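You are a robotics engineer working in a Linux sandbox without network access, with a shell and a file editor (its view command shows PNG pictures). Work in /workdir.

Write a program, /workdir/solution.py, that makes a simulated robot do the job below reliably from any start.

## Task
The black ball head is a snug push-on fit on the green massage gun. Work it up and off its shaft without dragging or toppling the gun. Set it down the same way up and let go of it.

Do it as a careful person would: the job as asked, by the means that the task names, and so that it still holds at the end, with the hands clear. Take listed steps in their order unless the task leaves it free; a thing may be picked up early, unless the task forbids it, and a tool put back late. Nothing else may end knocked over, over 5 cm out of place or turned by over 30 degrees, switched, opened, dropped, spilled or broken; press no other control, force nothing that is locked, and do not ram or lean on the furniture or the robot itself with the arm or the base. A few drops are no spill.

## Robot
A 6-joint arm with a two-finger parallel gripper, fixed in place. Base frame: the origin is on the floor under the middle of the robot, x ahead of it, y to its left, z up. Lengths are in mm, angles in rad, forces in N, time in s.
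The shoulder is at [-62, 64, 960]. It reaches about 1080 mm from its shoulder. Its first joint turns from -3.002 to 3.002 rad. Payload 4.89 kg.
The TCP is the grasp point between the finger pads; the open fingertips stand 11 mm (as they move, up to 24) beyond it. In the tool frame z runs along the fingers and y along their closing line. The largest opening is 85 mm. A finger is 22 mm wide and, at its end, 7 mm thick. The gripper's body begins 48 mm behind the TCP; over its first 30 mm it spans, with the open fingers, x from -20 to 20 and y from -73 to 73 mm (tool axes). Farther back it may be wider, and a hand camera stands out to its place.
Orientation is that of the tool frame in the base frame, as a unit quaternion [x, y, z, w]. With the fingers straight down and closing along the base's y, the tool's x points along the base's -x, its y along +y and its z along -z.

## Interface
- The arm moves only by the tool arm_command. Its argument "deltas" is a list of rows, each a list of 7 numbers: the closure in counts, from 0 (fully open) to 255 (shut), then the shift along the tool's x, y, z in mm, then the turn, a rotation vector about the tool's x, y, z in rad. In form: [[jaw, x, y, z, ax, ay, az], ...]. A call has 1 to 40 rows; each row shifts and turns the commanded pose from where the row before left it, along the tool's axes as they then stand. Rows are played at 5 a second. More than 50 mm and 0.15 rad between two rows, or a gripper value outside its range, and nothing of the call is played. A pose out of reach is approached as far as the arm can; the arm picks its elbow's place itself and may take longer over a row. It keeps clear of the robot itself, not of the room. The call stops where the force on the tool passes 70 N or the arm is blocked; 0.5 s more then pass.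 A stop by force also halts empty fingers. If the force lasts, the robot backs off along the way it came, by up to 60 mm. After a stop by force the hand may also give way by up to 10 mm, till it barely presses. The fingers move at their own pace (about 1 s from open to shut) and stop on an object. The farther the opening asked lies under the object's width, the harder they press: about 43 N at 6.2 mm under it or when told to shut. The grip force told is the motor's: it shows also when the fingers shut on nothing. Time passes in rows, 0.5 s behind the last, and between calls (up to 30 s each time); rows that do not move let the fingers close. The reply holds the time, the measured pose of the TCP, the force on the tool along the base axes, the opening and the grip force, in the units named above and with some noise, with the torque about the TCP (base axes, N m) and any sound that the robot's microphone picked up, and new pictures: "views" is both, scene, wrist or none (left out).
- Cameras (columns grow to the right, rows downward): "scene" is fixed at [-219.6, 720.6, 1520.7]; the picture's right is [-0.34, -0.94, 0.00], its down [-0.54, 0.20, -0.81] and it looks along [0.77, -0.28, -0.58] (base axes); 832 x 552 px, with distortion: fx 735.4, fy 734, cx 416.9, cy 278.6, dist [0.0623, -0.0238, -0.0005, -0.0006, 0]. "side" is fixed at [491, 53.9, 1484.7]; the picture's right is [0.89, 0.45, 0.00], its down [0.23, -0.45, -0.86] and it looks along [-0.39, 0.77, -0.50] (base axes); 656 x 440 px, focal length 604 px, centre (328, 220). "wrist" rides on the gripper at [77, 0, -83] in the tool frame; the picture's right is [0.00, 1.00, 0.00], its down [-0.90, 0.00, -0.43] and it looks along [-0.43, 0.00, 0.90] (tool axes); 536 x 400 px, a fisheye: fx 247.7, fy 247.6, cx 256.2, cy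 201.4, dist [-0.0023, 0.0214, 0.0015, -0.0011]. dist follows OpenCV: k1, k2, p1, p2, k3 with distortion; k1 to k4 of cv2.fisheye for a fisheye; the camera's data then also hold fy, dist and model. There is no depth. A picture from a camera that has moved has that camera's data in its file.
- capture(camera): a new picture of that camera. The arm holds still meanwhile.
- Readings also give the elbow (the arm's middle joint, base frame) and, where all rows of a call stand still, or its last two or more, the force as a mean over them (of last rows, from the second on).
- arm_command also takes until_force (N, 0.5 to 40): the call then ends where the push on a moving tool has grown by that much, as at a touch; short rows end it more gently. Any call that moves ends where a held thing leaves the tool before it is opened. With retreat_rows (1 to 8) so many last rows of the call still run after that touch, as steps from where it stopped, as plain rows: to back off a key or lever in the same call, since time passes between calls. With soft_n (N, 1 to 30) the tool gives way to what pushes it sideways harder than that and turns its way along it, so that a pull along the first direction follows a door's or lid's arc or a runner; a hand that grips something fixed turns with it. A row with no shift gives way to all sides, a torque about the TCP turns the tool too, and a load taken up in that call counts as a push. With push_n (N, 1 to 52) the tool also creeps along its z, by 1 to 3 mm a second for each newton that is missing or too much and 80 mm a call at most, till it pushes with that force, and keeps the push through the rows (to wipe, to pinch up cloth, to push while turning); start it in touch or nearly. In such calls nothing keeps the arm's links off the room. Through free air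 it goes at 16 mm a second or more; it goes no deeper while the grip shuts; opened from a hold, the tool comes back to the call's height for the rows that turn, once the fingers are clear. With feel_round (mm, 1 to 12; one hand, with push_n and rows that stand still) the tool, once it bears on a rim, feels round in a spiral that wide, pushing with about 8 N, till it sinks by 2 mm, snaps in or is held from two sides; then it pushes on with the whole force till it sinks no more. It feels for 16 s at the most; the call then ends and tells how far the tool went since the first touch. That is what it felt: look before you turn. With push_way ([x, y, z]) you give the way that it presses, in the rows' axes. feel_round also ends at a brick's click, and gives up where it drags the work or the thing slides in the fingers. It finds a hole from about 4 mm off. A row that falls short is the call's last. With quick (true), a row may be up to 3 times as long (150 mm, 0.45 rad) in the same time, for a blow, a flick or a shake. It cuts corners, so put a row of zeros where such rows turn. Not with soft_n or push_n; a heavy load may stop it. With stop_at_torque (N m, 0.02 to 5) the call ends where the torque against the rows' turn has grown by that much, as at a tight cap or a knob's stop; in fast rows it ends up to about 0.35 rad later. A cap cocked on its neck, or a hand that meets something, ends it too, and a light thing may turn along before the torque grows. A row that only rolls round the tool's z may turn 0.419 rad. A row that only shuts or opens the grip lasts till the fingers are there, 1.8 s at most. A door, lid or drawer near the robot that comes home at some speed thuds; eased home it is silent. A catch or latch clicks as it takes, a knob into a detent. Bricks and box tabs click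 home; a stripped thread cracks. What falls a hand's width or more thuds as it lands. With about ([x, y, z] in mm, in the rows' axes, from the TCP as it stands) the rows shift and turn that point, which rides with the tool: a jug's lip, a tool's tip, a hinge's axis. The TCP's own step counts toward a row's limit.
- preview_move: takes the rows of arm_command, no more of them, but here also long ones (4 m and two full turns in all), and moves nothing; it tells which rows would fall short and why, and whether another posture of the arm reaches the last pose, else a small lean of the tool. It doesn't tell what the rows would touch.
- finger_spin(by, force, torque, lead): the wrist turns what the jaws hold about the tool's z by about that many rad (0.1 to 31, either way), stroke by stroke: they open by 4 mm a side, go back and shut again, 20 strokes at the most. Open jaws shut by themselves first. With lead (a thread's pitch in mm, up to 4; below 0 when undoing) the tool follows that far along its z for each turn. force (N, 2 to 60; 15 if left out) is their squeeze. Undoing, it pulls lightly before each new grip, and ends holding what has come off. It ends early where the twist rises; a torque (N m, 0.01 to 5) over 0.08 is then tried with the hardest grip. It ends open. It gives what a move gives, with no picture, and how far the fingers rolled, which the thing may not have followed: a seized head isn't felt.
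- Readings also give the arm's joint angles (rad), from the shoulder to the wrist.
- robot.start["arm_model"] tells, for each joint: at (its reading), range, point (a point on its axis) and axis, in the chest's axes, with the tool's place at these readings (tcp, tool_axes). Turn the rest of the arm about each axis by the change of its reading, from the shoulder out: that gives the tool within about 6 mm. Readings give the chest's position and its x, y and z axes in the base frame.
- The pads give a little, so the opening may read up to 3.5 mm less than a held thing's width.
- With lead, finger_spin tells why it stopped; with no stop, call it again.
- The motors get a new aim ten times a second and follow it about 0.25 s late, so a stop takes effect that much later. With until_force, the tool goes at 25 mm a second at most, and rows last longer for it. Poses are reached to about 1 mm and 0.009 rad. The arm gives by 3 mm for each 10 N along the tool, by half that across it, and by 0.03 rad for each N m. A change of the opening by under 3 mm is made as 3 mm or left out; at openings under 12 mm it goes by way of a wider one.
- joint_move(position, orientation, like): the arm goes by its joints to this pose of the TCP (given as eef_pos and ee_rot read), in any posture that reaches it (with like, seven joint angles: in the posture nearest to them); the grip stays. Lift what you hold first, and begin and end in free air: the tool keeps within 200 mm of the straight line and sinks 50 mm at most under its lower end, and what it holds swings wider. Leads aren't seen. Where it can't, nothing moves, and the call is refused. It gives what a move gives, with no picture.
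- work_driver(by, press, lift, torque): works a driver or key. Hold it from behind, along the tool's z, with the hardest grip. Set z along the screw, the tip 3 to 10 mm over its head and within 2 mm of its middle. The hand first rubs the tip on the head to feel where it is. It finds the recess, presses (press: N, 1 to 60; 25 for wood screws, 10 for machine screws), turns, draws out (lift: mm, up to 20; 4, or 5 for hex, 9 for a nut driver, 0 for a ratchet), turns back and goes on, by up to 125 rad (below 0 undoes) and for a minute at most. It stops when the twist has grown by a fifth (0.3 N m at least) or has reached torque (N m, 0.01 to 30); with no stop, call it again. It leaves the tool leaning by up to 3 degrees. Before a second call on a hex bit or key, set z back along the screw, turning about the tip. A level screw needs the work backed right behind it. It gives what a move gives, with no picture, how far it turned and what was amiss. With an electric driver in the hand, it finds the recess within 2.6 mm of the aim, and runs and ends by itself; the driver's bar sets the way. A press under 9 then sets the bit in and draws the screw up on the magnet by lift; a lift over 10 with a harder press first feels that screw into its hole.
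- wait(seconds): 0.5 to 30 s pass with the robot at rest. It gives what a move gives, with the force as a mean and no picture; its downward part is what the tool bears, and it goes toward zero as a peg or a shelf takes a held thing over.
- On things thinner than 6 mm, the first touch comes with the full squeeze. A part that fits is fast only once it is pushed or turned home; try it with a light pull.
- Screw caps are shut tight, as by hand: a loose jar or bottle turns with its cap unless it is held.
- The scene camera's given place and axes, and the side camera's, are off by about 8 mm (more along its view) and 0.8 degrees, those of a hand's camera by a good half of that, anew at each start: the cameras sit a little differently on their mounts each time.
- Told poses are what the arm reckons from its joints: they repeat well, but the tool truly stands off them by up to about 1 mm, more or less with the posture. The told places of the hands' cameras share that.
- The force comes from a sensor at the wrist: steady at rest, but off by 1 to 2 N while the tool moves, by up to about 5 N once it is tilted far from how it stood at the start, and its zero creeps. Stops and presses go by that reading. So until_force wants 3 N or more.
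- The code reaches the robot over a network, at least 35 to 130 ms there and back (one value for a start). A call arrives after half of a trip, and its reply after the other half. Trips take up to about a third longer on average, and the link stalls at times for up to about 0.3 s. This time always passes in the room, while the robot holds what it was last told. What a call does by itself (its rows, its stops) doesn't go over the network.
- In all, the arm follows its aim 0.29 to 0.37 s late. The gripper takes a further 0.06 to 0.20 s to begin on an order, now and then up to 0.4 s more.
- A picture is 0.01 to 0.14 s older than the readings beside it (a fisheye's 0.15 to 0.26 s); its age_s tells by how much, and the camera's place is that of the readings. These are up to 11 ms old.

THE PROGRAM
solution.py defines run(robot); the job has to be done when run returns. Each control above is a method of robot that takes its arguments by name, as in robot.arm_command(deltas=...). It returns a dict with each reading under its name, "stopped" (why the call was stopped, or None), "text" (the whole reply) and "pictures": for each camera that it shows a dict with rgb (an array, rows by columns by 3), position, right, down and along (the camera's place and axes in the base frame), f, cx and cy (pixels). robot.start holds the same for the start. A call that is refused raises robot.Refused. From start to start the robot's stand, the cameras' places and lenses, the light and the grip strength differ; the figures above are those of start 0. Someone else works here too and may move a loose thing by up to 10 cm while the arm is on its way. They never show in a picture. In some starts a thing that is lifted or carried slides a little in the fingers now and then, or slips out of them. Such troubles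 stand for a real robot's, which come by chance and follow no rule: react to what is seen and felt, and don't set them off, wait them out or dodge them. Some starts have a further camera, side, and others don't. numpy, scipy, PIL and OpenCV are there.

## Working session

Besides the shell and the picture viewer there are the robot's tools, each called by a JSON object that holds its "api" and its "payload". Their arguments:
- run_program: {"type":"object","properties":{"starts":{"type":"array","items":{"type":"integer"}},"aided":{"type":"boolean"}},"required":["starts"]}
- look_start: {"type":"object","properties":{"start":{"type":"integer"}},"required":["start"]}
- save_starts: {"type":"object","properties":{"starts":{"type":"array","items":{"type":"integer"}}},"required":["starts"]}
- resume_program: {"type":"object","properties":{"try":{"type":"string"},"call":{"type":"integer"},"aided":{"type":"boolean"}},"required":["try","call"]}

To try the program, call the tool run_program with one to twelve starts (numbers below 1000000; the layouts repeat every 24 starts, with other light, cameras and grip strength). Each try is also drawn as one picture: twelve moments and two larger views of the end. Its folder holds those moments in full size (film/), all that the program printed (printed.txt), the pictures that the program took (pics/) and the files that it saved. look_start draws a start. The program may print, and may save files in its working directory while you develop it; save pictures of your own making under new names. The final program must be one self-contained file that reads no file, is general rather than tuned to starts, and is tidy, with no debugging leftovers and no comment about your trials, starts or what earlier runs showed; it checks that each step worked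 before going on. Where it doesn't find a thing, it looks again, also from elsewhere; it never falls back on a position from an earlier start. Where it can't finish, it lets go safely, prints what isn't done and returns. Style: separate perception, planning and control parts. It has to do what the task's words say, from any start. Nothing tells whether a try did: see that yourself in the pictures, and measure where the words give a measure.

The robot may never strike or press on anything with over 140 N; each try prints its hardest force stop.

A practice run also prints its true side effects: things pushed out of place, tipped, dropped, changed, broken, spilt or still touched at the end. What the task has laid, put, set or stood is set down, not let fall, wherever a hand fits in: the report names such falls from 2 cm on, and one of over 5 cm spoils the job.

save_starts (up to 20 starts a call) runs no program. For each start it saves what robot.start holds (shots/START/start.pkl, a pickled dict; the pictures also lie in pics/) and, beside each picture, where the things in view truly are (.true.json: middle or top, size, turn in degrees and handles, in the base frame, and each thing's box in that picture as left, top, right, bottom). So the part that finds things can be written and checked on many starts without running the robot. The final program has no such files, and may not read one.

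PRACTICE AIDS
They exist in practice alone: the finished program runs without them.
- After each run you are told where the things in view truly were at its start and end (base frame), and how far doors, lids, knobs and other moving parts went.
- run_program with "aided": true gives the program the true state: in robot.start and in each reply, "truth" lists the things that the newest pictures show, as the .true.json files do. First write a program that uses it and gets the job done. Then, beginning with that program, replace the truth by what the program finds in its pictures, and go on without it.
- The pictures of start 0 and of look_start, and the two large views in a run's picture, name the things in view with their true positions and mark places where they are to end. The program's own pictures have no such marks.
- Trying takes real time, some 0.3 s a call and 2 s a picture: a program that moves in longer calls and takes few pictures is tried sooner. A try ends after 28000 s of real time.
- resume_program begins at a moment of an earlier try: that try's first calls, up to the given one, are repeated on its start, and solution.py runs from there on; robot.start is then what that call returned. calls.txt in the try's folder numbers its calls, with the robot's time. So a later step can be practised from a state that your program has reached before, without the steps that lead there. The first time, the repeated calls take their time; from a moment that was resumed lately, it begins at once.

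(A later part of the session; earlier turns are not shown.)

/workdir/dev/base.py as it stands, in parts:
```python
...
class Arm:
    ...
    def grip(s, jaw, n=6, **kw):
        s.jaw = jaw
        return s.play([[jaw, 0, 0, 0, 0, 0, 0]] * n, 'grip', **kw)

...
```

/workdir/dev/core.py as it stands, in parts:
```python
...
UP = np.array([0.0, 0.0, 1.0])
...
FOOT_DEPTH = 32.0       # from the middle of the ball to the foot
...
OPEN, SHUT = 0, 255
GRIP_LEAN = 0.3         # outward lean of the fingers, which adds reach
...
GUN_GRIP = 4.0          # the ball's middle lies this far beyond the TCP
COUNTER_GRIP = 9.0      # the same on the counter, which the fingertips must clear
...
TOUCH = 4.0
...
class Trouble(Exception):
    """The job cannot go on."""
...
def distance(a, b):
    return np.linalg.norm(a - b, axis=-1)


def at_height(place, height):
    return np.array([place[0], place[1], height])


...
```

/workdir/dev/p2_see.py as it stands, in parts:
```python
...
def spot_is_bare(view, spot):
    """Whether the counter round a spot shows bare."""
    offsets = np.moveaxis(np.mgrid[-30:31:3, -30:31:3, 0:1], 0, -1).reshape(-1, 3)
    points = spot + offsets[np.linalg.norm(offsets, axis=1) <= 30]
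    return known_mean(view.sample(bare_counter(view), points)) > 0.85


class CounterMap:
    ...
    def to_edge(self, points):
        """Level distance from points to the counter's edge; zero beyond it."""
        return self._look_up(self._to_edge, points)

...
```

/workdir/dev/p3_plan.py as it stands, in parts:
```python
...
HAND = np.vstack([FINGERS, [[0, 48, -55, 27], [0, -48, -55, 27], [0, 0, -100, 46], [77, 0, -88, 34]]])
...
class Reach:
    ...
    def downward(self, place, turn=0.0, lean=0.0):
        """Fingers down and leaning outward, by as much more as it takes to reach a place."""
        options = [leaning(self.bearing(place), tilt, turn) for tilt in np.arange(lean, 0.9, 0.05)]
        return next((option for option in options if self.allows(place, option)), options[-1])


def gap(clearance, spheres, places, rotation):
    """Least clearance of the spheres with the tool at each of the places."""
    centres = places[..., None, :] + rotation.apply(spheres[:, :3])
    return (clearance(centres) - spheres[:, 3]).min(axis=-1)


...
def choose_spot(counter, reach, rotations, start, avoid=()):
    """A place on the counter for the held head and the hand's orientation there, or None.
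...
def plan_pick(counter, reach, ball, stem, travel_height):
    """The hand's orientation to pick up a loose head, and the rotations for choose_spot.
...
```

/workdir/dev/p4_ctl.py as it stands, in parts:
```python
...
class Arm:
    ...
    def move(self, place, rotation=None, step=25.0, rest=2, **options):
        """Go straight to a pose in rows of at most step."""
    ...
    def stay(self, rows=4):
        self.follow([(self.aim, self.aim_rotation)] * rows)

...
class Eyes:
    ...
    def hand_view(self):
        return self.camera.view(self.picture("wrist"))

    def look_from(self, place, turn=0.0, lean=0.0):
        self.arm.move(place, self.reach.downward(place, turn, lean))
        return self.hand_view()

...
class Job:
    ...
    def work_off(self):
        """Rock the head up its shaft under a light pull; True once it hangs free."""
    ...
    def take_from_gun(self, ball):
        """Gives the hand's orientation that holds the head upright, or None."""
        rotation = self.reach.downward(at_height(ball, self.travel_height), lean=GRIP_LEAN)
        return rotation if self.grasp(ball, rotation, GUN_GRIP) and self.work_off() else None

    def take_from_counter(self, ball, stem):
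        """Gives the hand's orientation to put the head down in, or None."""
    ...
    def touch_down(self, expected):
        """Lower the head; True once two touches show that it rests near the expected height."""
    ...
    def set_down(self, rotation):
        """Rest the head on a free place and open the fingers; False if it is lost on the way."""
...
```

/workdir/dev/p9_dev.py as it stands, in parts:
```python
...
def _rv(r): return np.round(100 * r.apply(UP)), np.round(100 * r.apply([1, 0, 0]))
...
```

```bash
cd /workdir && ls dev && cat dev/build.sh && cat dev/p0_head.py dev/p1_see.py
```

```text
a.png
b.png
base.py
build.sh
col.py
core.py
exp1.py
exp2.py
exp3.py
exp4.py
old
p0_head.py
p1_see.py
p2_see.py
p3_plan.py
p4_ctl.py
p9_dev.py
sheet.py
show.sh
t_coarse.py
t_dec.py
t_hand.py
t_map.py
t_margin.py
t_moved.py
t_plan.py
t_roll.py
x_drop.py
zoom.py
cd /workdir; cat dev/p0_head.py dev/p1_see.py dev/p2_see.py dev/p3_plan.py dev/p4_ctl.py > dev/core.py
if [ "$1" = dev ]; then cat dev/core.py dev/p9_dev.py $2 > solution.py; else cp dev/core.py solution.py; fi
python3 -c "import ast;ast.parse(open('/workdir/solution.py').read())"
"""Work the ball head off the massage gun and stand it on the counter.

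Lengths are in mm, angles in rad, forces in N; places are in the base frame.
"""
from dataclasses import dataclass
from functools import cached_property
from itertools import product

import cv2
import numpy as np
from scipy import ndimage
from scipy.optimize import least_squares
from scipy.spatial.transform import Rotation

UP = np.array([0.0, 0.0, 1.0])

# The head is a ball on a short stem, whose end is its foot.
BALL_RADIUS = 22.0
STEM_RADIUS = 14.0
FOOT_DEPTH = 32.0       # from the middle of the ball to the foot
LYING_DIP = 0.27        # slope of the stem when the head lies on its side

BODY_RADIUS = 34.0
GUN_HEIGHT = 154.0      # from the counter to the middle of the ball on the gun
PISTON_TRAVEL = 8.0

OPEN, SHUT = 0, 255
GRIP_LEAN = 0.3         # outward lean of the fingers, which adds reach
MOST_LEAN = 0.83
GUN_GRIP = 4.0          # the ball's middle lies this far beyond the TCP
COUNTER_GRIP = 9.0      # the same on the counter, which the fingertips must clear
PULL = 4.2              # well under the gun's weight, so that it stays down
TOUCH = 4.0
REACH_MARGIN = 20.0
ROUNDS = 6


class Trouble(Exception):
    """The job cannot go on."""


def unit(v):
    v = np.asarray(v, float)
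    return v / np.maximum(np.linalg.norm(v, axis=-1, keepdims=True), 1e-9)


def distance(a, b):
    return np.linalg.norm(a - b, axis=-1)


def at_height(place, height):
    return np.array([place[0], place[1], height])


# ---------------------------------------------------------------- perception

class View:
    """A picture with the geometry of its camera."""

    def __init__(self, picture):
        self.picture = picture
        self.rgb = np.asarray(picture["rgb"], np.float32)
        self.origin = np.asarray(picture["position"], float)
        self.axes = unit([picture["right"], picture["down"], picture["along"]])
        self.focal = np.array([picture["f"], picture.get("fy", picture["f"])], float)
        self.centre = np.array([picture["cx"], picture["cy"]], float)
        self.fisheye = picture.get("model") == "fisheye"
        self.dist = np.asarray(picture.get("dist", np.zeros(5)), float)
        self.colour = self._balanced(cv2.GaussianBlur(self.rgb, (0, 0), 1.2))

    @staticmethod
    def _balanced(rgb):
        """Log colours with the picture's bright grey surfaces at zero."""
        log = np.log(rgb + 4.0)
        grey = log.mean(axis=2)
        white = (grey >= np.percentile(grey, 75)) & (np.ptp(log, axis=2) < 0.35)
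        unclipped = white & (rgb.max(axis=2) < 250)
        cast = np.zeros(3)
        if unclipped.sum() > 500:
            cast = np.median(log[unclipped] - grey[unclipped][:, None], axis=0)
        return (log - cast - np.percentile(grey, 95)).astype(np.float32)

    def pixels(self, points):
        """Pixel places of points; far outside the picture for those behind it."""
        local = (np.asarray(points, float) - self.origin) @ self.axes.T
        depth = np.maximum(local[..., 2], 1e-6)
        x, y = local[..., 0] / depth, local[..., 1] / depth
        r2 = np.minimum(x * x + y * y, 1e6)
        if self.fisheye:
            angle = np.arctan(np.sqrt(r2))
            bent = angle * np.polyval([*self.dist[3::-1], 1.0], angle * angle)
            scale = bent / np.maximum(np.sqrt(r2), 1e-9)
            flat = np.stack([x * scale, y * scale], axis=-1)
            seen = angle < 1.02
        else:
            k1, k2, p1, p2, k3 = self.dist
            scale = np.polyval([k3, k2, k1, 1.0], r2)
            flat = np.stack([x * scale + 2 * p1 * x * y + p2 * (r2 + 2 * x * x),
                             y * scale + 2 * p2 * x * y + p1 * (r2 + 2 * y * y)], axis=-1)
            seen = r2 < 1.5
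        return np.where(seen[..., None], flat * self.focal + self.centre, -1e4)

    def rays(self, pixels):
        """Unit vectors from the camera through pixels."""
        flat = ((np.asarray(pixels, float) - self.centre) / self.focal).reshape(-1, 1, 2)
        undistort = cv2.fisheye.undistortPoints if self.fisheye else cv2.undistortPoints
        flat = undistort(flat, np.eye(3), self.dist).reshape(-1, 2)
        return unit(np.column_stack([flat, np.ones(len(flat))])) @ self.axes

    def sample(self, image, points, order=0):
        """Values of a one-channel image where points appear; nan out of view."""
        uv = self.pixels(points)
        return ndimage.map_coordinates(np.asarray(image, np.float32), [uv[..., 1], uv[..., 0]],
                                       order=order, cval=np.nan)

    @cached_property
    def brightness(self):
        return self.colour.mean(axis=2)

    @cached_property
    def black(self):
        """How much each pixel looks like black rubber, 0 to 1."""
        red, green, blue = np.moveaxis(self.colour, 2, 0)
        hueless = (ramp(green - red, 0.2, 0.1) * ramp(red - green, 0.55, 0.35)
                   * ramp(abs(green - blue), 0.7, 0.45))
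        deep_shade = ramp(red, -1.6, -2.0) * ramp(green - red, 0.25, 0.1)
        return np.maximum(ramp(self.brightness, -0.55, -0.85) * hueless, deep_shade)

    @cached_property
    def green(self):
        """How much each pixel looks like the gun's dull green, 0 to 1."""
        red, green, blue = np.moveaxis(self.colour, 2, 0)
        return (ramp(green - red, 0.02, 0.12) * ramp(green - red, 0.8, 0.55)
                * ramp(green - blue, -0.08, 0.02) * ramp(green - blue, 0.85, 0.65)
                * ramp(self.brightness, -0.2, -0.4))


@dataclass
class Sighting:
    """The ball's outline in one view: a cone from the camera that grazes the ball."""
    view: View
    ray: np.ndarray
    half_angle: float
    support: float

    @property
    def centre(self):
        return self.view.origin + self.ray * BALL_RADIUS / np.sin(self.half_angle)


def ramp(value, zero, one):
    return np.clip((value - zero) / (one - zero), 0.0, 1.0)


def across(rays):
    """Two unit vectors square to each ray: a level one and a rising one."""
    level = unit(np.cross(rays, UP) + [1e-6, 0.0, 0.0])
    return level, np.cross(level, rays)


def known_mean(values, default=0.0):
    """Mean over the last axis, leaving out nan."""
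    known = ~np.isnan(values)
    total = np.where(known, values, 0.0).sum(axis=-1)
    return np.where(known.any(axis=-1), total / np.maximum(known.sum(axis=-1), 1), default)


def circle_points(centres, axes, radius, count):
    """Points on a circle round each centre, square to its axis."""
    turns = np.linspace(0, 2 * np.pi, count, endpoint=False)[:, None]
    level, rising = across(axes)
    return centres[:, None] + radius * (level[:, None] * np.cos(turns)
                                        + rising[:, None] * np.sin(turns))


def ball_score(view, centres):
    """How well a black ball at each centre explains the picture, 0 to 1."""
    rays = unit(centres - view.origin)
    core, inner, outer = (circle_points(centres, rays, share * BALL_RADIUS, count)
                          for share, count in ((0.35, 4), (0.78, 12), (1.22, 12)))
    filling = np.concatenate([inner, core], axis=1)
    black = np.nan_to_num(view.sample(view.black, filling)).mean(axis=1)
    step = view.sample(view.brightness, outer) - view.sample(view.brightness, inner)
    contrast = known_mean(np.maximum(ramp(step, 0.1, 0.7), 0.7 * ramp(-step, 0.1, 0.6)))
    return black ** 2 * (0.2 + 0.8 * contrast)


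def gun_score(view, centres):
    """How well the gun's green body, upright under each ball centre, explains the picture."""
    rays = unit(centres - view.origin)
    level, _ = across(rays)
    near = np.cross(level, UP)
    body = np.stack([centres - depth * UP + radius * (near * np.cos(turn) + level * np.sin(turn))
                     for depth, radius in ((56, 27), (76, 34), (100, 34), (122, 34), (144, 34))
                     for turn in (-0.9, -0.3, 0.3, 0.9)], axis=1)
    beside = np.stack([centres - depth * UP + side * offset * level
                       for depth, offset in ((44, 40), (72, 45), (90, 47))
                       for side in (-1, 1)], axis=1)
    green = view.green
    on_body = view.sample(green, body)
    off_axis = np.cross(centres[:, None] - view.origin, unit(body - view.origin))
    on_body[np.linalg.norm(off_axis, axis=2) < 1.1 * BALL_RADIUS] = np.nan
    enough = ramp((~np.isnan(on_body)).sum(axis=1), 2, 6)
    return enough * known_mean(on_body) * (1 - 0.7 * known_mean(view.sample(green, beside)))


def trace_ball(view, guess, spans=(0.2, 0.07)):
    """Fit the ball's outline to the edges round a guess that is off by these shares of it."""
    turns = np.linspace(0, 2 * np.pi, 72, endpoint=False)
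    planes = np.moveaxis(np.sqrt(cv2.GaussianBlur(view.rgb, (0, 0), 0.7) + 8.0), 2, 0)
    ray = unit(guess - view.origin)
    half = np.arcsin(min(BALL_RADIUS / distance(guess, view.origin), 0.5))
    pixel = 1.0 / view.focal[0]

    def edges(angles):
        level, rising = across(ray)
        outward = level * np.cos(turns)[:, None] + rising * np.sin(turns)[:, None]
        fan = ray * np.cos(angles)[:, None] + outward[:, None] * np.sin(angles)[:, None]
        values = np.nan_to_num([view.sample(p, view.origin + fan, 1) for p in planes], nan=0.0)
        slope = np.gradient(values, angles / pixel, axis=2)
        return outward, np.linalg.norm(slope, axis=0) * np.where(slope.sum(axis=0) > 0, 1.0, 0.5)

    for span in spans:
        angles = half * (1 + span * np.linspace(-3, 3, 97))
        outward, strength = edges(angles)
        strength = strength / (strength + 0.5)
        grow, a, b = (g.ravel()[:, None] for g in np.meshgrid(*[np.arange(-16, 17, 2)] * 3))
        index = np.rint(48 + grow + a * np.cos(turns) + b * np.sin(turns)).astype(int)
        best = strength[np.arange(len(turns)), index].sum(axis=1).argmax()
        pitch = angles[1] - angles[0]
        ray = unit(ray + pitch * (a[best] * outward[0] + b[best] * outward[len(turns) // 4]))
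        half += pitch * grow[best, 0]

    support = 0.0
    for _ in range(2):
        angles = half + pixel * np.linspace(-2.5, 2.5, 41)
        outward, strength = edges(angles)
        peak = strength.argmax(axis=1)
        sharp = (peak > 0) & (peak < len(angles) - 1) & (strength.max(axis=1) > 0.15)
        if sharp.sum() < 20:
            return None
        crest = np.maximum(strength - 0.7 * strength.max(axis=1, keepdims=True), 0)[sharp]
        found = crest @ angles / crest.sum(axis=1)
        rim = ray * np.cos(found)[:, None] + outward[sharp] * np.sin(found)[:, None]
        trust = np.sqrt(np.minimum(strength.max(axis=1)[sharp], 1.5))
        weight = trust
        for _ in range(8):
            normal = np.linalg.lstsq(rim * weight[:, None], weight, rcond=None)[0]
            ray, half = unit(normal), np.arccos(min(1 / np.linalg.norm(normal), 1 - 1e-7))
            miss = (np.arccos(np.clip(rim @ ray, -1, 1)) - half) / pixel
            weight = trust / (1 + (miss / 0.5) ** 2)
        support = (abs(miss) < 0.7).sum() / len(turns)
    eaten_by_blur = 0.4 * pixel
    return Sighting(view, ray, half + eaten_by_blur, support)


def best_sighting(view, centres, score):
    """Trace the most promising ball centres; give the best sighting and its score."""
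    best, best_score = None, 0.15
    scores = score(centres) if len(centres) else np.zeros(0)
    rays, ranges = unit(centres - view.origin), distance(centres, view.origin)
    for _ in range(5):
        if not scores.any():
            break
        pick = scores.argmax()
        alike = ((distance(rays, rays[pick]) * ranges[pick] < 10)
                 & (abs(np.log(ranges / ranges[pick])) < 0.17))
        scores = np.where(alike, 0.0, scores)
        sighting = trace_ball(view, centres[pick])
        if sighting is not None:
            traced = score(sighting.centre[None])[0] * ramp(sighting.support, 0.3, 0.8)
            if traced > best_score:
                best, best_score = sighting, traced
    return best, best_score


def find_head(view, plausible, counter):
    """Sighting and score of the ball, on the gun or loose on the counter if that is mapped."""
    def loose(points):
        return counter.could_bear(points) if counter else np.zeros(len(points), bool)

    def score(points):
        setting = np.maximum(gun_score(view, points), loose(points))
        return ball_score(view, points) * setting * plausible(points)

    rows, columns = np.nonzero(view.black[::4, ::4] > 0.5)
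    if len(rows) == 0:
        return None, 0.0
    rays = view.rays(4 * np.column_stack([columns, rows]))
    centres = []
    for length in np.geomspace(100, 1700, 36):
        points = view.origin + length * rays
        points = points[plausible(points)]
        body = points - 85 * UP + BODY_RADIUS * unit((view.origin - points) * [1, 1, 0])
        centres.append(points[(view.sample(view.green, body) > 0.3) | loose(points)])
    return best_sighting(view, np.concatenate(centres), score)


def ball_is_at(view, ball):
    """Whether the picture shows the ball where it is thought to be."""
    sighting = trace_ball(view, ball, spans=(0.07,))
    return (sighting is not None and sighting.support > 0.4
            and distance(sighting.centre, ball) < 12
            and np.linalg.norm(np.cross(sighting.ray, ball - view.origin)) < 4)


def lying_stem(views, ball):
    """Direction from the middle of a lying head to its foot, where all views show black."""
    headings = np.linspace(0, 2 * np.pi, 120, endpoint=False)
    stems = unit(np.column_stack([np.cos(headings), np.sin(headings),
                                  np.full(len(headings), -np.tan(LYING_DIP))]))
    foot = circle_points(ball + (FOOT_DEPTH - 2) * stems, stems, STEM_RADIUS - 2, 12)
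    darkness = sum(known_mean(ramp(view.sample(view.brightness, foot, 1), -0.5, -1.2))
                   for view in views)
    return stems[ndimage.gaussian_filter1d(darkness, 2, mode="wrap").argmax()]
```

```bash
cd /workdir && cat dev/p2_see.py dev/p3_plan.py
```

```text
class HandCamera:
    """Corrects the told pose of the hand camera for how it sits on its mount."""

    def __init__(self):
        self.shift = np.zeros(3)
        self.turn = np.zeros(3)
        self.doubt = 1.0

    def view(self, picture):
        view = View(picture)
        view.origin = view.origin + self.shift @ view.axes
        view.axes = Rotation.from_rotvec(self.turn).as_matrix().T @ view.axes
        return view

    def triangulate(self, sightings):
        """The ball's centre, fitted together with the mount; None if the sightings disagree."""
        def residuals(x):
            centre, shift, turn, blur = x[:3], x[3:6], x[6:9], x[9]
            misses, sizes = [], []
            for s in sightings:
                to_ball = s.view.axes @ (centre - s.view.origin) - shift
                ray = Rotation.from_rotvec(turn).apply(s.view.axes @ s.ray)
                misses.append(np.cross(ray, to_ball))
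                half = np.arcsin(min(BALL_RADIUS / np.linalg.norm(to_ball), 1.0))
                sizes.append((half - s.half_angle) * s.view.focal[0] - blur)
            return np.concatenate([np.ravel(misses) / 0.4, np.array(sizes) / 0.3, [blur / 0.5],
                                   shift / (3.0 * self.doubt), turn / (0.006 * self.doubt)])

        start = np.concatenate([sightings[-1].centre, np.zeros(7)])
        fit = least_squares(residuals, start, x_scale=[1] * 6 + [0.005] * 3 + [1])
        if abs(fit.fun).max() > 5:
            return None
        self.shift = self.shift + fit.x[3:6]
        self.turn = self.turn + fit.x[6:9]
        self.doubt = 0.2
        return fit.x[:3]


def bare_counter(view):
    """Mask of the pixels that show nothing but the pale counter."""
    grey = view.brightness
    slope = np.hypot(cv2.Sobel(grey, cv2.CV_32F, 1, 0), cv2.Sobel(grey, cv2.CV_32F, 0, 1)) / 8
    return (grey > -0.42) & (np.ptp(view.colour, axis=2) < 0.2) & (slope < 0.025)


def spot_is_bare(view, spot):
    """Whether the counter round a spot shows bare."""
    offsets = np.moveaxis(np.mgrid[-30:31:3, -30:31:3, 0:1], 0, -1).reshape(-1, 3)
    points = spot + offsets[np.linalg.norm(offsets, axis=1) <= 30]
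    return known_mean(view.sample(bare_counter(view), points)) > 0.85


class CounterMap:
    """Top view of the counter round the gun: where it is bare and where things stand."""
    CELL = 4.0
    HALF = 90

    def __init__(self, views, middle):
        self.height = middle[2]
        self.corner = middle - self.CELL * self.HALF * np.array([1, 1, 0])
        size = 2 * self.HALF + 1
        self.points = self.corner + self.CELL * np.moveaxis(np.mgrid[:size, :size, :1][..., 0], 0, -1)
        seen = [view.sample(ndimage.binary_erosion(bare_counter(view)), self.points) for view in views]
        labels, _ = ndimage.label(ndimage.binary_opening(np.any(np.array(seen) > 0.5, axis=0)))
        nearby = labels[distance(self.points, middle) < 110]
        if not nearby.any():
            raise Trouble("no bare counter is in sight")
        bare = labels == np.bincount(nearby[nearby > 0]).argmax()
        outline = cv2.convexHull(cv2.findNonZero(bare.astype(np.uint8)))
        counter = cv2.fillConvexPoly(np.zeros(bare.shape, np.uint8), outline, 1)
        self._to_edge = self.CELL * ndimage.distance_transform_edt(np.pad(counter, 1))[1:-1, 1:-1]
        things, _ = ndimage.label(~bare & (self._to_edge >= 12))
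        self._to_thing = self.CELL * ndimage.distance_transform_edt(things == 0)
        self._to_gun = self.CELL * ndimage.distance_transform_edt(things != things[self.HALF, self.HALF])

    def _look_up(self, grid, points):
        index = np.moveaxis((points - self.corner)[..., :2] / self.CELL, -1, 0)
        return ndimage.map_coordinates(grid, index, order=1, mode="nearest")

    def to_edge(self, points):
        """Level distance from points to the counter's edge; zero beyond it."""
        return self._look_up(self._to_edge, points)

    def to_thing(self, points):
        """Level distance from points to the nearest thing on the counter."""
        return self._look_up(self._to_thing, points)

    def to_gun(self, points):
        """Level distance from points to the gun."""
        return self._look_up(self._to_gun, points)

    def is_under(self, points):
        """Whether points lie over the counter, no higher than the head on the gun."""
        rise = points[..., 2] - self.height
        return (self.to_edge(points) > self.CELL) & (rise > 0) & (rise < GUN_HEIGHT + 40)

    def could_bear(self, points):
        """Whether a ball at these centres would rest on counter that was bare."""
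        return (abs(points[..., 2] - self.height - 27) < 22) & (self.to_thing(points) > 4)


# ------------------------------------------------------------------ planning

FINGERS_DOWN = Rotation.from_quat([0.0, 1.0, 0.0, 0.0])

# Spheres (x, y, z, radius in the tool frame) round the fingers, and round the hand with its camera.
FINGERS = np.array([[7, 26, 18, 5], [7, -26, 18, 5], [-7, 26, 18, 5], [-7, -26, 18, 5],
                    [0, 43, 0, 11], [0, -43, 0, 11]], float)
HAND = np.vstack([FINGERS, [[0, 48, -55, 27], [0, -48, -55, 27], [0, 0, -100, 46], [77, 0, -88, 34]]])


def yawed(angle):
    return Rotation.from_rotvec(angle * UP)


def swung(start, end):
    """The least rotation that takes one direction to another."""
    return Rotation.from_rotvec(unit(np.cross(start, end)) * np.arccos(np.clip(start @ end, -1, 1)))


def leaning(heading, lean, turn):
    """Fingers down but pointing along a heading by lean, then turned about their axis.

    With no turn the camera is on the side that the fingers point away from.
    """
    return yawed(heading) * Rotation.from_rotvec([0, -lean, 0]) * yawed(turn) * FINGERS_DOWN


class Reach:
    """The arm's reach, from the lengths in its model."""

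    def __init__(self, start):
        model, chest = start["arm_model"], np.array(start["chest axes"], float)
        point = np.array(start["chest position"]) + np.array(model["point"]) @ chest
        tcp = np.array(start["chest position"]) + np.array(model["tcp"]) @ chest
        axis = np.array(model["axis"]) @ chest
        wrist = point[6] + axis[6] * ((point[5] - point[6]) @ axis[6])
        upper, fore, self.wrist_link = (
            np.linalg.norm(np.cross(b - a, axis[1]))
            for a, b in ((point[1], point[3]), (point[3], point[4]), (point[4], wrist)))
        self.base = point[0]
        self.stretch = upper + fore
        self.hand_length = distance(tcp, wrist)
        self.side_offset = (wrist - self.base) @ axis[1]
        self.most_roll = model["range"][6][1] - 0.3

    def allows(self, tcp, rotation):
        """Whether the arm takes these poses, neither stretched out nor at its last joint's end."""
        along = rotation.apply(UP)
        wrist = tcp - self.hand_length * along - self.base
        radius = np.maximum(np.linalg.norm(wrist[..., :2], axis=-1), abs(self.side_offset) + 1)
        swing = np.arctan2(wrist[..., 1], wrist[..., 0]) - np.arcsin(self.side_offset / radius)
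        normal = np.stack([-np.sin(swing), np.cos(swing), 0 * swing], axis=-1)
        link = unit(np.cross(along, normal))
        span = np.linalg.norm(np.cross(wrist - self.wrist_link * link, normal), axis=-1)
        roll_cosine = link @ rotation.apply([-1, 0, 0])
        return (span < self.stretch - REACH_MARGIN) & (roll_cosine > np.cos(self.most_roll))

    def contains(self, points):
        """Whether points lie in the arm's working space."""
        offset = points - self.base
        return ((np.linalg.norm(offset, axis=-1) < self.stretch + 330)
                & (np.linalg.norm(offset[..., :2], axis=-1) > 250) & (abs(offset[..., 2]) < 400))

    def bearing(self, point):
        return np.arctan2(point[1] - self.base[1], point[0] - self.base[0])

    def downward(self, place, turn=0.0, lean=0.0):
        """Fingers down and leaning outward, by as much more as it takes to reach a place."""
        options = [leaning(self.bearing(place), tilt, turn) for tilt in np.arange(lean, 0.9, 0.05)]
        return next((option for option in options if self.allows(place, option)), options[-1])


def gap(clearance, spheres, places, rotation):
    """Least clearance of the spheres with the tool at each of the places."""
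    centres = places[..., None, :] + rotation.apply(spheres[:, :3])
    return (clearance(centres) - spheres[:, 3]).min(axis=-1)


def hand_drop(rotation):
    """How far the hand's lowest point is under the TCP."""
    return (HAND[:, 3] - rotation.apply(HAND[:, :3])[:, 2]).max()


def choose_spot(counter, reach, rotations, start, avoid=()):
    """A place on the counter for the held head and the hand's orientation there, or None.

    That is the first of the rotations, turned about the vertical. The place
    has room for the hand in each of them, turned alike.
    """
    spots = counter.points[::2, ::2].reshape(-1, 3)
    usable = (counter.to_edge(spots) > 45) & (counter.to_thing(spots) > 36)
    for bad in avoid:
        usable &= distance(spots, bad) > 50
    spots = spots[usable]
    carried = spots + (start[2] - counter.height) * UP
    appeal = 0.25 * np.minimum(counter.to_edge(spots), 110) - 0.1 * distance(carried, start)
    best, best_merit = None, -np.inf
    for turn in np.linspace(-3.0, 3.0, 31):
        turned = [yawed(turn) * rotation for rotation in rotations]
        room = np.min([gap(counter.to_thing, HAND, spots, rotation) for rotation in turned], axis=0)
        reached = np.all([reach.allows(carried, rotation) for rotation in turned], axis=0)
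        merit = np.where(reached & (room > 8), appeal + np.minimum(room, 20) - 5 * abs(turn), -np.inf)
        if merit.max(initial=-np.inf) > best_merit:
            best, best_merit = (spots[merit.argmax()], turned[0]), merit.max()
    return best


def plan_pick(counter, reach, ball, stem, travel_height):
    """The hand's orientation to pick up a loose head, and the rotations for choose_spot.

    The fingers close across the stem. Where no grip lets them stand the head
    up, they lay it down where there is room for such a grip.
    """
    tipped = swung(-UP, stem)
    laying, righting = (leaning(np.arctan2(stem[1], stem[0]), lean, 0.0) for lean in (0.2, 0.6))
    options = []
    for heading, lean, side, skew in product(np.linspace(-np.pi, np.pi, 36, endpoint=False),
                                             np.arange(0.0, 2.0, 0.1), (0.0, np.pi), (0.0, -0.4, 0.4)):
        upright = leaning(heading, lean, side + skew)
        pick = tipped * upright
        along = pick.apply(UP)
        grip = ball - COUNTER_GRIP * along
        if (along[2] > -np.cos(MOST_LEAN) or hand_drop(pick) > grip[2] - counter.height - 2
                or not reach.allows(at_height(grip, travel_height), pick)
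                or gap(counter.to_thing, FINGERS, grip, pick) < 0
                or gap(counter.to_gun, HAND, grip, pick) < 0):
            continue
        merit = min(gap(counter.to_thing, HAND, grip, pick), 15) - 30 * along[2] - 10 * abs(skew)
        if lean < MOST_LEAN and hand_drop(upright) < FOOT_DEPTH:
            options.append((merit + 25 - 15 * lean, pick, [upright]))
        else:
            options.append((merit, pick, [swung(along, laying.apply(UP)) * pick, righting]))
    for _, pick, rotations in sorted(options, key=lambda option: -option[0])[:30]:
        if choose_spot(counter, reach, rotations, at_height(ball, travel_height)):
            return pick, rotations
    raise Trouble("the head lies where the fingers cannot take it")
```

```bash
cd /workdir && cat dev/p4_ctl.py; cat dev/p9_dev.py; cat dev/x_drop.py; cat dev/show.sh
```

```text
# ------------------------------------------------------------------- control

class Arm:
    """Moves the tool to absolute poses and keeps track of the commanded one."""

    def __init__(self, robot):
        self.robot = robot
        self.reply = robot.start
        self.jaw = OPEN
        self.aim, self.aim_rotation = self.place, self.orientation

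    @property
    def place(self):
        return np.array(self.reply["eef_pos"], float)

    @property
    def orientation(self):
        return Rotation.from_quat(self.reply["ee_rot"])

    @property
    def upward_force(self):
        return (self.reply.get("mean force") or self.reply["ft_force"])[2]

    @property
    def holds_ball(self):
        return (self.jaw == SHUT and self.reply["grip_force"] > 10
                and abs(self.reply["gripper_width"] - 2 * BALL_RADIUS) < 10)

    def follow(self, poses, rest=0, **options):
        """Play one row for each pose, then rest rows; False if the arm did not get there."""
        rows = []
        for place, rotation in poses + [poses[-1]] * rest:
            back = self.aim_rotation.inv()
            rows.append([self.jaw, *back.apply(place - self.aim).tolist(),
                         *(back * rotation).as_rotvec().tolist()])
            self.aim, self.aim_rotation = place, rotation
        for first in range(0, len(rows), 40):
            self.reply = self.robot.arm_command(deltas=rows[first:first + 40], views="none", **options)
            if self.reply["stopped"]:
                break
        arrived = (not self.reply["stopped"] and distance(self.place, self.aim) < 5
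                   and (self.orientation.inv() * self.aim_rotation).magnitude() < 0.04)
        if not arrived or self.jaw == OPEN:
            self.aim, self.aim_rotation = self.place, self.orientation
        return arrived

    def move(self, place, rotation=None, step=25.0, rest=2, **options):
        """Go straight to a pose in rows of at most step."""
        start, start_rotation = self.aim, self.aim_rotation
        turn = np.zeros(3) if rotation is None else (start_rotation.inv() * rotation).as_rotvec()
        count = int(max(distance(place, start) / step, np.linalg.norm(turn) / 0.13)) + 1
        poses = [(start + share * (place - start), start_rotation * Rotation.from_rotvec(share * turn))
                 for share in np.arange(1, count + 1) / count]
        return self.follow(poses, rest, **options)

    def feel_to(self, height, step):
        """Go straight up or down; False if a touch stops the tool on its way."""
        return self.move(at_height(self.aim, height), step=step, until_force=TOUCH)

    def stay(self, rows=4):
        self.follow([(self.aim, self.aim_rotation)] * rows)

    def set_jaw(self, jaw):
        self.jaw = jaw
        self.stay(8)

    def rock(self, axis, pivot, angle):
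        """Tip the tool twice to either side about an axis through a pivot."""
        tips = [Rotation.from_rotvec(share * angle * axis)
                for share in [0.5, 1, 0.5, 0, -0.5, -1, -0.5, 0] * 2]
        self.follow([(pivot + tip.apply(self.aim - pivot), tip * self.aim_rotation)
                     for tip in tips], rest=4)


class Eyes:
    """Carries the hand camera about to find the head and to map the counter."""

    def __init__(self, robot, arm, reach):
        self.robot, self.arm, self.reach = robot, arm, reach
        self.home = arm.place
        self.camera = HandCamera()
        self.fixed_cameras = [name for name in robot.start["pictures"] if name != "wrist"]
        self.counter = None

    def picture(self, camera):
        return self.robot.capture(camera=camera)["pictures"][camera]

    def hand_view(self):
        return self.camera.view(self.picture("wrist"))

    def look_from(self, place, turn=0.0, lean=0.0):
        self.arm.move(place, self.reach.downward(place, turn, lean))
        return self.hand_view()

    def looks(self):
        """Sets of views to search, from one viewpoint after another."""
        if self.counter is None:
            yield [View(self.robot.start["pictures"][name]) for name in self.fixed_cameras]
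            base = self.reach.base
            places = [base + yawed(swing).apply(self.home - base) for swing in (0, -0.5, 0.5, 0)]
        else:
            places = [self.arm.aim + [120 * x, 120 * y, 0]
                      for x, y in ((0, 0), (-1, 0), (0, 1), (1, 0), (0, -1))]
        for place in places:
            yield [self.look_from(place)]
            yield [View(self.picture(name)) for name in self.fixed_cameras]

    def track(self, guess, viewpoints):
        """Sightings of the head from above it, at each height, turn and lean that shows it."""
        sightings = []
        for height, turn, lean in viewpoints:
            view = self.look_from(at_height(guess, height), turn, lean)
            within = 45 if sightings else 170
            sighting, _ = find_head(view, lambda p: distance(p, guess) < within, self.counter)
            if sighting is not None:
                sightings.append(sighting)
                guess = sighting.centre
        return sightings

    def survey(self, guess):
        """The ball's centre and the views that agree on it, or None.

        Till the counter's height is known, the hand stays up until two views confirm the guess.
        """
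        far = []
        if self.counter is None:
            high = max(self.home[2], guess[2] + 140)
            far = self.track(guess, [(high, 0.0, 0.0), (high, -1.4, 0.0)])
            if len(far) < 2:
                return None
            guess = far[-1].centre
        top = self.counter.height + GUN_HEIGHT if self.counter else guess[2]
        near = self.track(guess, [(top + 85, -1.4, 0.0), (top + 85, 1.4, 0.0), (top + 60, 0.0, GRIP_LEAN)])
        ball = self.camera.triangulate(far + near) if len(near) >= 2 else None
        if ball is None:
            return None
        views = [self.camera.view(sighting.view.picture) for sighting in far + near]
        if ball[2] > top - 40:
            height = self.counter.height if self.counter else ball[2] - GUN_HEIGHT
            self.counter = CounterMap(views, at_height(ball, height))
        return ball, views

    def locate_head(self):
        """The ball's centre and the views that show it."""
        plausible = self.counter.is_under if self.counter else self.reach.contains
        for views in self.looks():
            found = [find_head(view, plausible, self.counter) for view in views]
            sighting, _ = max(found, key=lambda pair: pair[1], default=(None, 0.0))
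            surveyed = sighting and self.survey(sighting.centre)
            if surveyed:
                return surveyed
        raise Trouble("the head is nowhere in sight")


class Job:
    """The steps of the task, each with its check."""

    def __init__(self, robot):
        self.arm = Arm(robot)
        self.reach = Reach(robot.start)
        self.eyes = Eyes(robot, self.arm, self.reach)
        self.left_to_do = "taking the head off the gun and setting it down"
        self.grip_pose = None
        self.free_force = 0.0

    @property
    def counter(self):
        return self.eyes.counter

    @property
    def travel_height(self):
        return self.counter.height + GUN_HEIGHT + 45

    @property
    def pull(self):
        return self.free_force - self.arm.upward_force

    def grasp(self, ball, rotation, depth):
        """Come down on the ball, checking that it is still there, and close the fingers."""
        arm = self.arm
        grip = ball - depth * rotation.apply(UP)
        self.grip_pose = grip, rotation
        if not arm.move(at_height(grip, arm.aim[2]), rotation):
            return False
        for place in (grip + 45 * UP, grip):
            if not (arm.move(place, rotation, step=5, until_force=TOUCH)
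                    and ball_is_at(self.eyes.hand_view(), ball)):
                return False
        arm.move(grip, rotation, rest=4)
        self.free_force = arm.upward_force
        arm.set_jaw(SHUT)
        return arm.holds_ball

    def work_off(self):
        """Rock the head up its shaft under a light pull; True once it hangs free."""
        arm = self.arm
        axis = unit(np.cross(arm.aim_rotation.apply([0, 1, 0]), UP))
        taut_height = arm.aim[2] + PISTON_TRAVEL
        arm.move(arm.aim + (PISTON_TRAVEL - 1.5) * UP, step=2, rest=4)
        rocks = 0
        for _ in range(50):
            if not arm.holds_ball:
                break
            if self.pull > 2.2:
                taut_height = arm.aim[2]
                arm.rock(axis, arm.aim - 25 * UP, np.clip(0.008 * rocks, 0.05, 0.1))
                rocks += 1
            elif arm.aim[2] > taut_height + 5:
                if arm.feel_to(self.travel_height, 1.5):
                    return arm.holds_ball
                taut_height = arm.aim[2]
            arm.move(arm.aim + np.clip(0.3 * (PULL - self.pull), -1.5, 1.5) * UP, rest=4)
        return False

    def take_from_gun(self, ball):
        """Gives the hand's orientation that holds the head upright, or None."""
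        rotation = self.reach.downward(at_height(ball, self.travel_height), lean=GRIP_LEAN)
        return rotation if self.grasp(ball, rotation, GUN_GRIP) and self.work_off() else None

    def take_from_counter(self, ball, stem):
        """Gives the hand's orientation to put the head down in, or None."""
        pick, put = plan_pick(self.counter, self.reach, ball, stem, self.travel_height)
        if not self.grasp(ball, pick, COUNTER_GRIP):
            return None
        above = at_height(self.arm.aim, self.travel_height)
        if self.arm.move(above, step=12):
            self.arm.move(above, self.reach.downward(above))
        return put if self.arm.holds_ball else None

    def touch_down(self, expected):
        """Lower the head; True once two touches show that it rests near the expected height."""
        arm = self.arm
        if arm.aim[2] > expected + 25:
            arm.feel_to(expected + 25, 5)
        last_touch = np.inf
        for _ in range(5):
            if not arm.holds_ball or arm.feel_to(expected - 18, 1):
                break
            if last_touch - arm.place[2] < 1.5:
                return arm.holds_ball and arm.place[2] < expected + 16
            last_touch = arm.place[2]
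        return False

    def set_down(self, rotation):
        """Rest the head on a free place and open the fingers; False if it is lost on the way."""
        arm = self.arm
        tried = []
        while len(tried) < 4:
            spot, turned = choose_spot(self.counter, self.reach, rotation, arm.aim, tried)
            tried.append(spot)
            if (arm.move(at_height(spot, self.travel_height), turned, step=18)
                    and spot_is_bare(self.eyes.hand_view(), spot)
                    and self.touch_down(spot[2] + FOOT_DEPTH + GUN_GRIP)):
                arm.set_jaw(OPEN)
                return True
            arm.stay()
            if not arm.holds_ball:
                return False
            arm.move(at_height(arm.aim, self.travel_height), step=12)
        raise Trouble("no place on the counter took the head")

    def let_go(self):
        """Put a head that is still held back where it was, open the fingers and lift them clear."""
        arm = self.arm
        if arm.holds_ball:
            grip, rotation = self.grip_pose
            arm.move(at_height(grip, arm.aim[2]), rotation, step=18)
            self.touch_down(grip[2])
        if arm.jaw != OPEN:
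            arm.set_jaw(OPEN)
        if self.counter:
            arm.move(at_height(arm.aim, max(arm.aim[2], self.travel_height + 15)), step=15)

    def do(self):
        """Take the head from wherever it is, until it is seen standing where it was set down."""
        gun_top, was_set_down = None, False
        for _ in range(ROUNDS):
            ball, views = self.eyes.locate_head()
            rise = ball[2] - self.counter.height
            standing = abs(rise - FOOT_DEPTH) < 5
            if standing and was_set_down:
                self.left_to_do = "leaving the gun as it stood"
                if max(gun_score(view, gun_top[None])[0] for view in views) < 0.2:
                    raise Trouble("the head stands on the counter, but the gun is not in its place")
                return
            if rise > GUN_HEIGHT - 40:
                gun_top = ball
                rotation = self.take_from_gun(ball)
            else:
                self.left_to_do = "standing the head up on the counter"
                rotation = self.take_from_counter(ball, -UP if standing else lying_stem(views, ball))
            was_set_down = rotation is not None and self.set_down(rotation)
            self.let_go()
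        raise Trouble("the tries are used up")


def run(robot):
    job = Job(robot)
    try:
        job.do()
    except (Trouble, robot.Refused) as trouble:
        job.let_go()
        print(f"Not done: {job.left_to_do} ({trouble}).")
    else:
        print("Done: the head is off the gun and stands upright on the counter.")

import pickle, traceback
np.set_printoptions(precision=1, suppress=True, linewidth=200)
_LOG = []
def log(*a):
    def f(x):
        if isinstance(x, (tuple, list)): return ' '.join(f(y) for y in x)
        return f'{x:.2f}' if isinstance(x, float) else str(x)
    _LOG.append('## ' + f(a))
class _Rec:
    def __init__(s, r):
        s.r = r; s.start = r.start; s.Refused = r.Refused; s.rec = [('start', {}, r.start)]
    def __getattr__(s, n):
        def call(**kw):
            l = getattr(s.r, n)(**kw)
            s.rec.append((n, kw, l))
            ex = ''
            for t in l.get('truth') or []:
                if t['name'] in ('ball massage head', 'massage gun', 'massage gun piston'):
                    ex += f" |{t['name'][-4:]}{[int(v) for v in t['centre']]}" + (f"y{t['yaw']:.0f}t{t['tilt']}" if 'yaw' in t else f"n{t['now']}")
            if 'eef_pos' in l:
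                _LOG.append(f"{len(s.rec)-1:3d} {n[:3]}{len(kw.get('deltas', []))} t={l.get('clock')} p={l['eef_pos']} F={l.get('mean force') or l.get('ft_force')} w={l.get('gripper_width')} g={l.get('grip_force')} {(l['stopped'] or '')[:50]}{ex} {'SOUND ' + str(l['sound']) if l.get('sound') else ''}".replace(', ', ','))
            else: _LOG.append(f"{len(s.rec)-1:3d} {n} {list(l)}{ex}")
            return l
        return call
_run = run
def run(robot):
    r = _Rec(robot)
    try:
        _run(r)
    except Exception:
        _LOG.append(traceback.format_exc()); print(traceback.format_exc()[-500:])
    finally:
        open('log.txt', 'w').write('\n'.join(_LOG) + '\n')
        pickle.dump(r.rec, open('rec.pkl', 'wb'))

def _spy(owner, name, show):
    inner = getattr(owner, name) if owner else globals()[name]
    def outer(*a, **k):
        r = inner(*a, **k); log(name, show(r, *a)); return r
    if owner: setattr(owner, name, outer)
    else: globals()[name] = outer
def _rv(r): return np.round(100 * r.apply(UP)), np.round(100 * r.apply([1, 0, 0]))
_spy(None, 'find_head', lambda r, *a: (float(r[1]), r[0] and (float(r[0].support), r[0].centre)))
def _bia(r, view, ball):
    s = trace_ball(view, ball, (0.07,))
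    return r, s and (float(s.support), float(distance(s.centre, ball)), float(np.linalg.norm(np.cross(s.ray, ball - view.origin))))
_spy(None, 'ball_is_at', _bia)
_spy(None, 'lying_stem', lambda r, *a: float(np.degrees(np.arctan2(r[1], r[0]))))
_spy(None, 'spot_is_bare', lambda r, *a: r)
_spy(None, 'choose_spot', lambda r, c, *a: (r[0], _rv(r[1]), float(c.to_edge(r[0][None])[0]), float(hand_room(c, r[0], r[1]))))
_spy(None, 'plan_pick', lambda r, *a: (_rv(r[0]), _rv(r[1])))
_spy(None, 'least_squares', lambda r, *a: (r.x[:6], float(abs(r.fun).max()), float(r.x[9])))
_spy(Job, 'work_off', lambda r, *a: r)
_spy(Job, 'touch_down', lambda r, j, e: (r, float(j.arm.place[2] - e)))
_spy(Arm, 'rock', lambda r, *a: '')

# test only: open the fingers once on the way to the spot
_sd = Job.set_down
_state = {'n': 0}
def _drop(self, rotation):
    _state['n'] += 1
    if _state['n'] > 1: return _sd(self, rotation)
    arm = self.arm
    rng = np.random.default_rng(int(arm.place[0] * 10))
    spot, turned = choose_spot(self.counter, self.reach, rotation, arm.aim, [])
    share = rng.uniform(0.5, 1.0); h = rng.choice([60, 110, 199])
    p = arm.aim + share * (at_height(spot, arm.aim[2]) - arm.aim)
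    if h < 190: p = spot
    arm.move(at_height(p, arm.aim[2]), turned); arm.move(at_height(p, self.counter.height + h))
    arm.move(arm.aim, arm.aim_rotation * Rotation.from_rotvec(rng.normal(size=3) * 0.15))
    log('DROP', float(share), int(h))
    arm.jaw = 100; arm.stay(5); arm.jaw = SHUT; arm.stay(5)
    return False
Job.set_down = _drop
# compact view of a run's log
grep -v ' capture ' runs/$1/log.txt | sed -e 's/stopped in row \([0-9]*\): the force on the tool changed[^|]*/STOP\1 /' -e 's/ g=[0-9.]*//' -e 's/|ston\[[^]]*\]/|/' -e 's/  */ /g' | cut -c1-170
```

```bash
cd /workdir && cp dev/p4_ctl.py dev/old/p4_ctl_b.py && python3 - <<'E'
import re
s=open('dev/p4_ctl.py').read()
def rep(a,b):
    global s
    assert s.count(a)==1,a
    s=s.replace(a,b)
rep('''        for place in (grip + 45 * UP, grip):
            if not (arm.move(place, rotation, step=5, until_force=TOUCH)
''','''        for place, step in ((grip + 45 * UP, 5), (grip, 3)):
            if not (arm.move(place, rotation, step=step, until_force=TOUCH)
''')
rep('''        """Gives the hand's orientation that holds the head upright, or None."""
        rotation = self.reach.downward(at_height(ball, self.travel_height), lean=GRIP_LEAN)
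        return rotation if self.grasp(ball, rotation, GUN_GRIP) and self.work_off() else None
''','''        """Gives the rotations for choose_spot once the head is held aloft, else None."""
        rotation = self.reach.downward(at_height(ball, self.travel_height), lean=GRIP_LEAN)
        return [rotation] if self.grasp(ball, rotation, GUN_GRIP) and self.work_off() else None
''')
rep('''        """Gives the hand's orientation to put the head down in, or None."""
        pick, put = plan_pick(self.counter, self.reach, ball, stem, self.travel_height)
        if not self.grasp(ball, pick, COUNTER_GRIP):
            return None
        above = at_height(self.arm.aim, self.travel_height)
        if self.arm.move(above, step=12):
            self.arm.move(above, self.reach.downward(above))
        return put if self.arm.holds_ball else None
''','''        """Gives the rotations for choose_spot once the head is held aloft, else None."""
        pick, rotations = plan_pick(self.counter, self.reach, ball, stem, self.travel_height)
        if not self.grasp(ball, pick, COUNTER_GRIP):
            return None
        self.rise()
        return rotations if self.arm.holds_ball else None
''')
rep('''    def grasp(self, ball, rotation, depth):
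''','''    def rise(self):
        self.arm.move(at_height(self.arm.aim, max(self.arm.aim[2], self.travel_height)), step=12)

    def grasp(self, ball, rotation, depth):
''')
rep('''    def set_down(self, rotation):''','''    def set_down(self, rotations):''')
rep('''        while len(tried) < 4:
            spot, turned = choose_spot(self.counter, self.reach, rotation, arm.aim, tried)
            tried.append(spot)
            if (arm.move(at_height(spot, self.travel_height), turned, step=18)
                    and spot_is_bare(self.eyes.hand_view(), spot)
                    and self.touch_down(spot[2] + FOOT_DEPTH + GUN_GRIP)):
''','''        while len(tried) < 4:
            choice = choose_spot(self.counter, self.reach, rotations, arm.aim, tried)
            if choice is None:
                break
            spot, rotation = choice
            tried.append(spot)
            above = at_height(spot, self.travel_height)
            if (spot_is_bare(self.eyes.look_from(above, lean=GRIP_LEAN), spot)
                    and arm.move(above, rotation)
                    and self.touch_down(spot[2] + FOOT_DEPTH + GUN_GRIP)):
''')
rep('''            arm.move(at_height(arm.aim, self.travel_height), step=12)
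        raise Trouble("no place''','''            self.rise()
        raise Trouble("no place''')
rep('''            grip, rotation = self.grip_pose
''','''            grip, rotation = self.grip_pose
            if distance(arm.aim[:2], grip[:2]) > 10:
                self.rise()
''')
rep('''            arm.move(at_height(arm.aim, max(arm.aim[2], self.travel_height + 15)), step=15)
''','''            self.rise()
''')
rep('''                rotation = self.take_from_gun(ball)''','''                rotations = self.take_from_gun(ball)''')
rep('''                rotation = self.take_from_counter(''','''                rotations = self.take_from_counter(''')
rep('''was_set_down = rotation is not None and self.set_down(rotation)''','''was_set_down = rotations is not None and self.set_down(rotations)''')
open('dev/p4_ctl.py','w').write(s)

s=open('dev/p9_dev.py').read()
rep("lambda r, c, *a: (r[0], _rv(r[1]), float(c.to_edge(r[0][None])[0]), float(hand_room(c, r[0], r[1]))))","lambda r, c, *a: r and (r[0], _rv(r[1]), float(c.to_edge(r[0][None])[0]), float(gap(c.to_thing, HAND, r[0], r[1]))))")
rep("(_rv(r[0]), _rv(r[1])))","(_rv(r[0]), [_rv(x) for x in r[1]]))")
open('dev/p9_dev.py','w').write(s)
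s=open('dev/x_drop.py').read()
rep("arm.jaw = 100; arm.stay(5); arm.jaw = SHUT; arm.stay(5)","arm.jaw = 100; arm.stay(5); self.rise(); arm.jaw = SHUT; arm.stay(5)")
open('dev/x_drop.py','w').write(s)
E
sh dev/build.sh dev; ls runs; cat start0/pics/*.true.json 2>/dev/null | head -50
```

```text
003_start0
003_start15
004_start0
005_start0
006_start1
006_start2
006_start3
006_start4
007_start1
007_start15
008_start10
008_start11
008_start12
008_start5
008_start6
008_start7
008_start8
008_start9
009_start13
009_start14
009_start16
009_start17
009_start18
009_start19
009_start20
009_start21
009_start22
009_start23
010_start14
010_start21
010_start22
011_start24
011_start25
011_start26
011_start27
```

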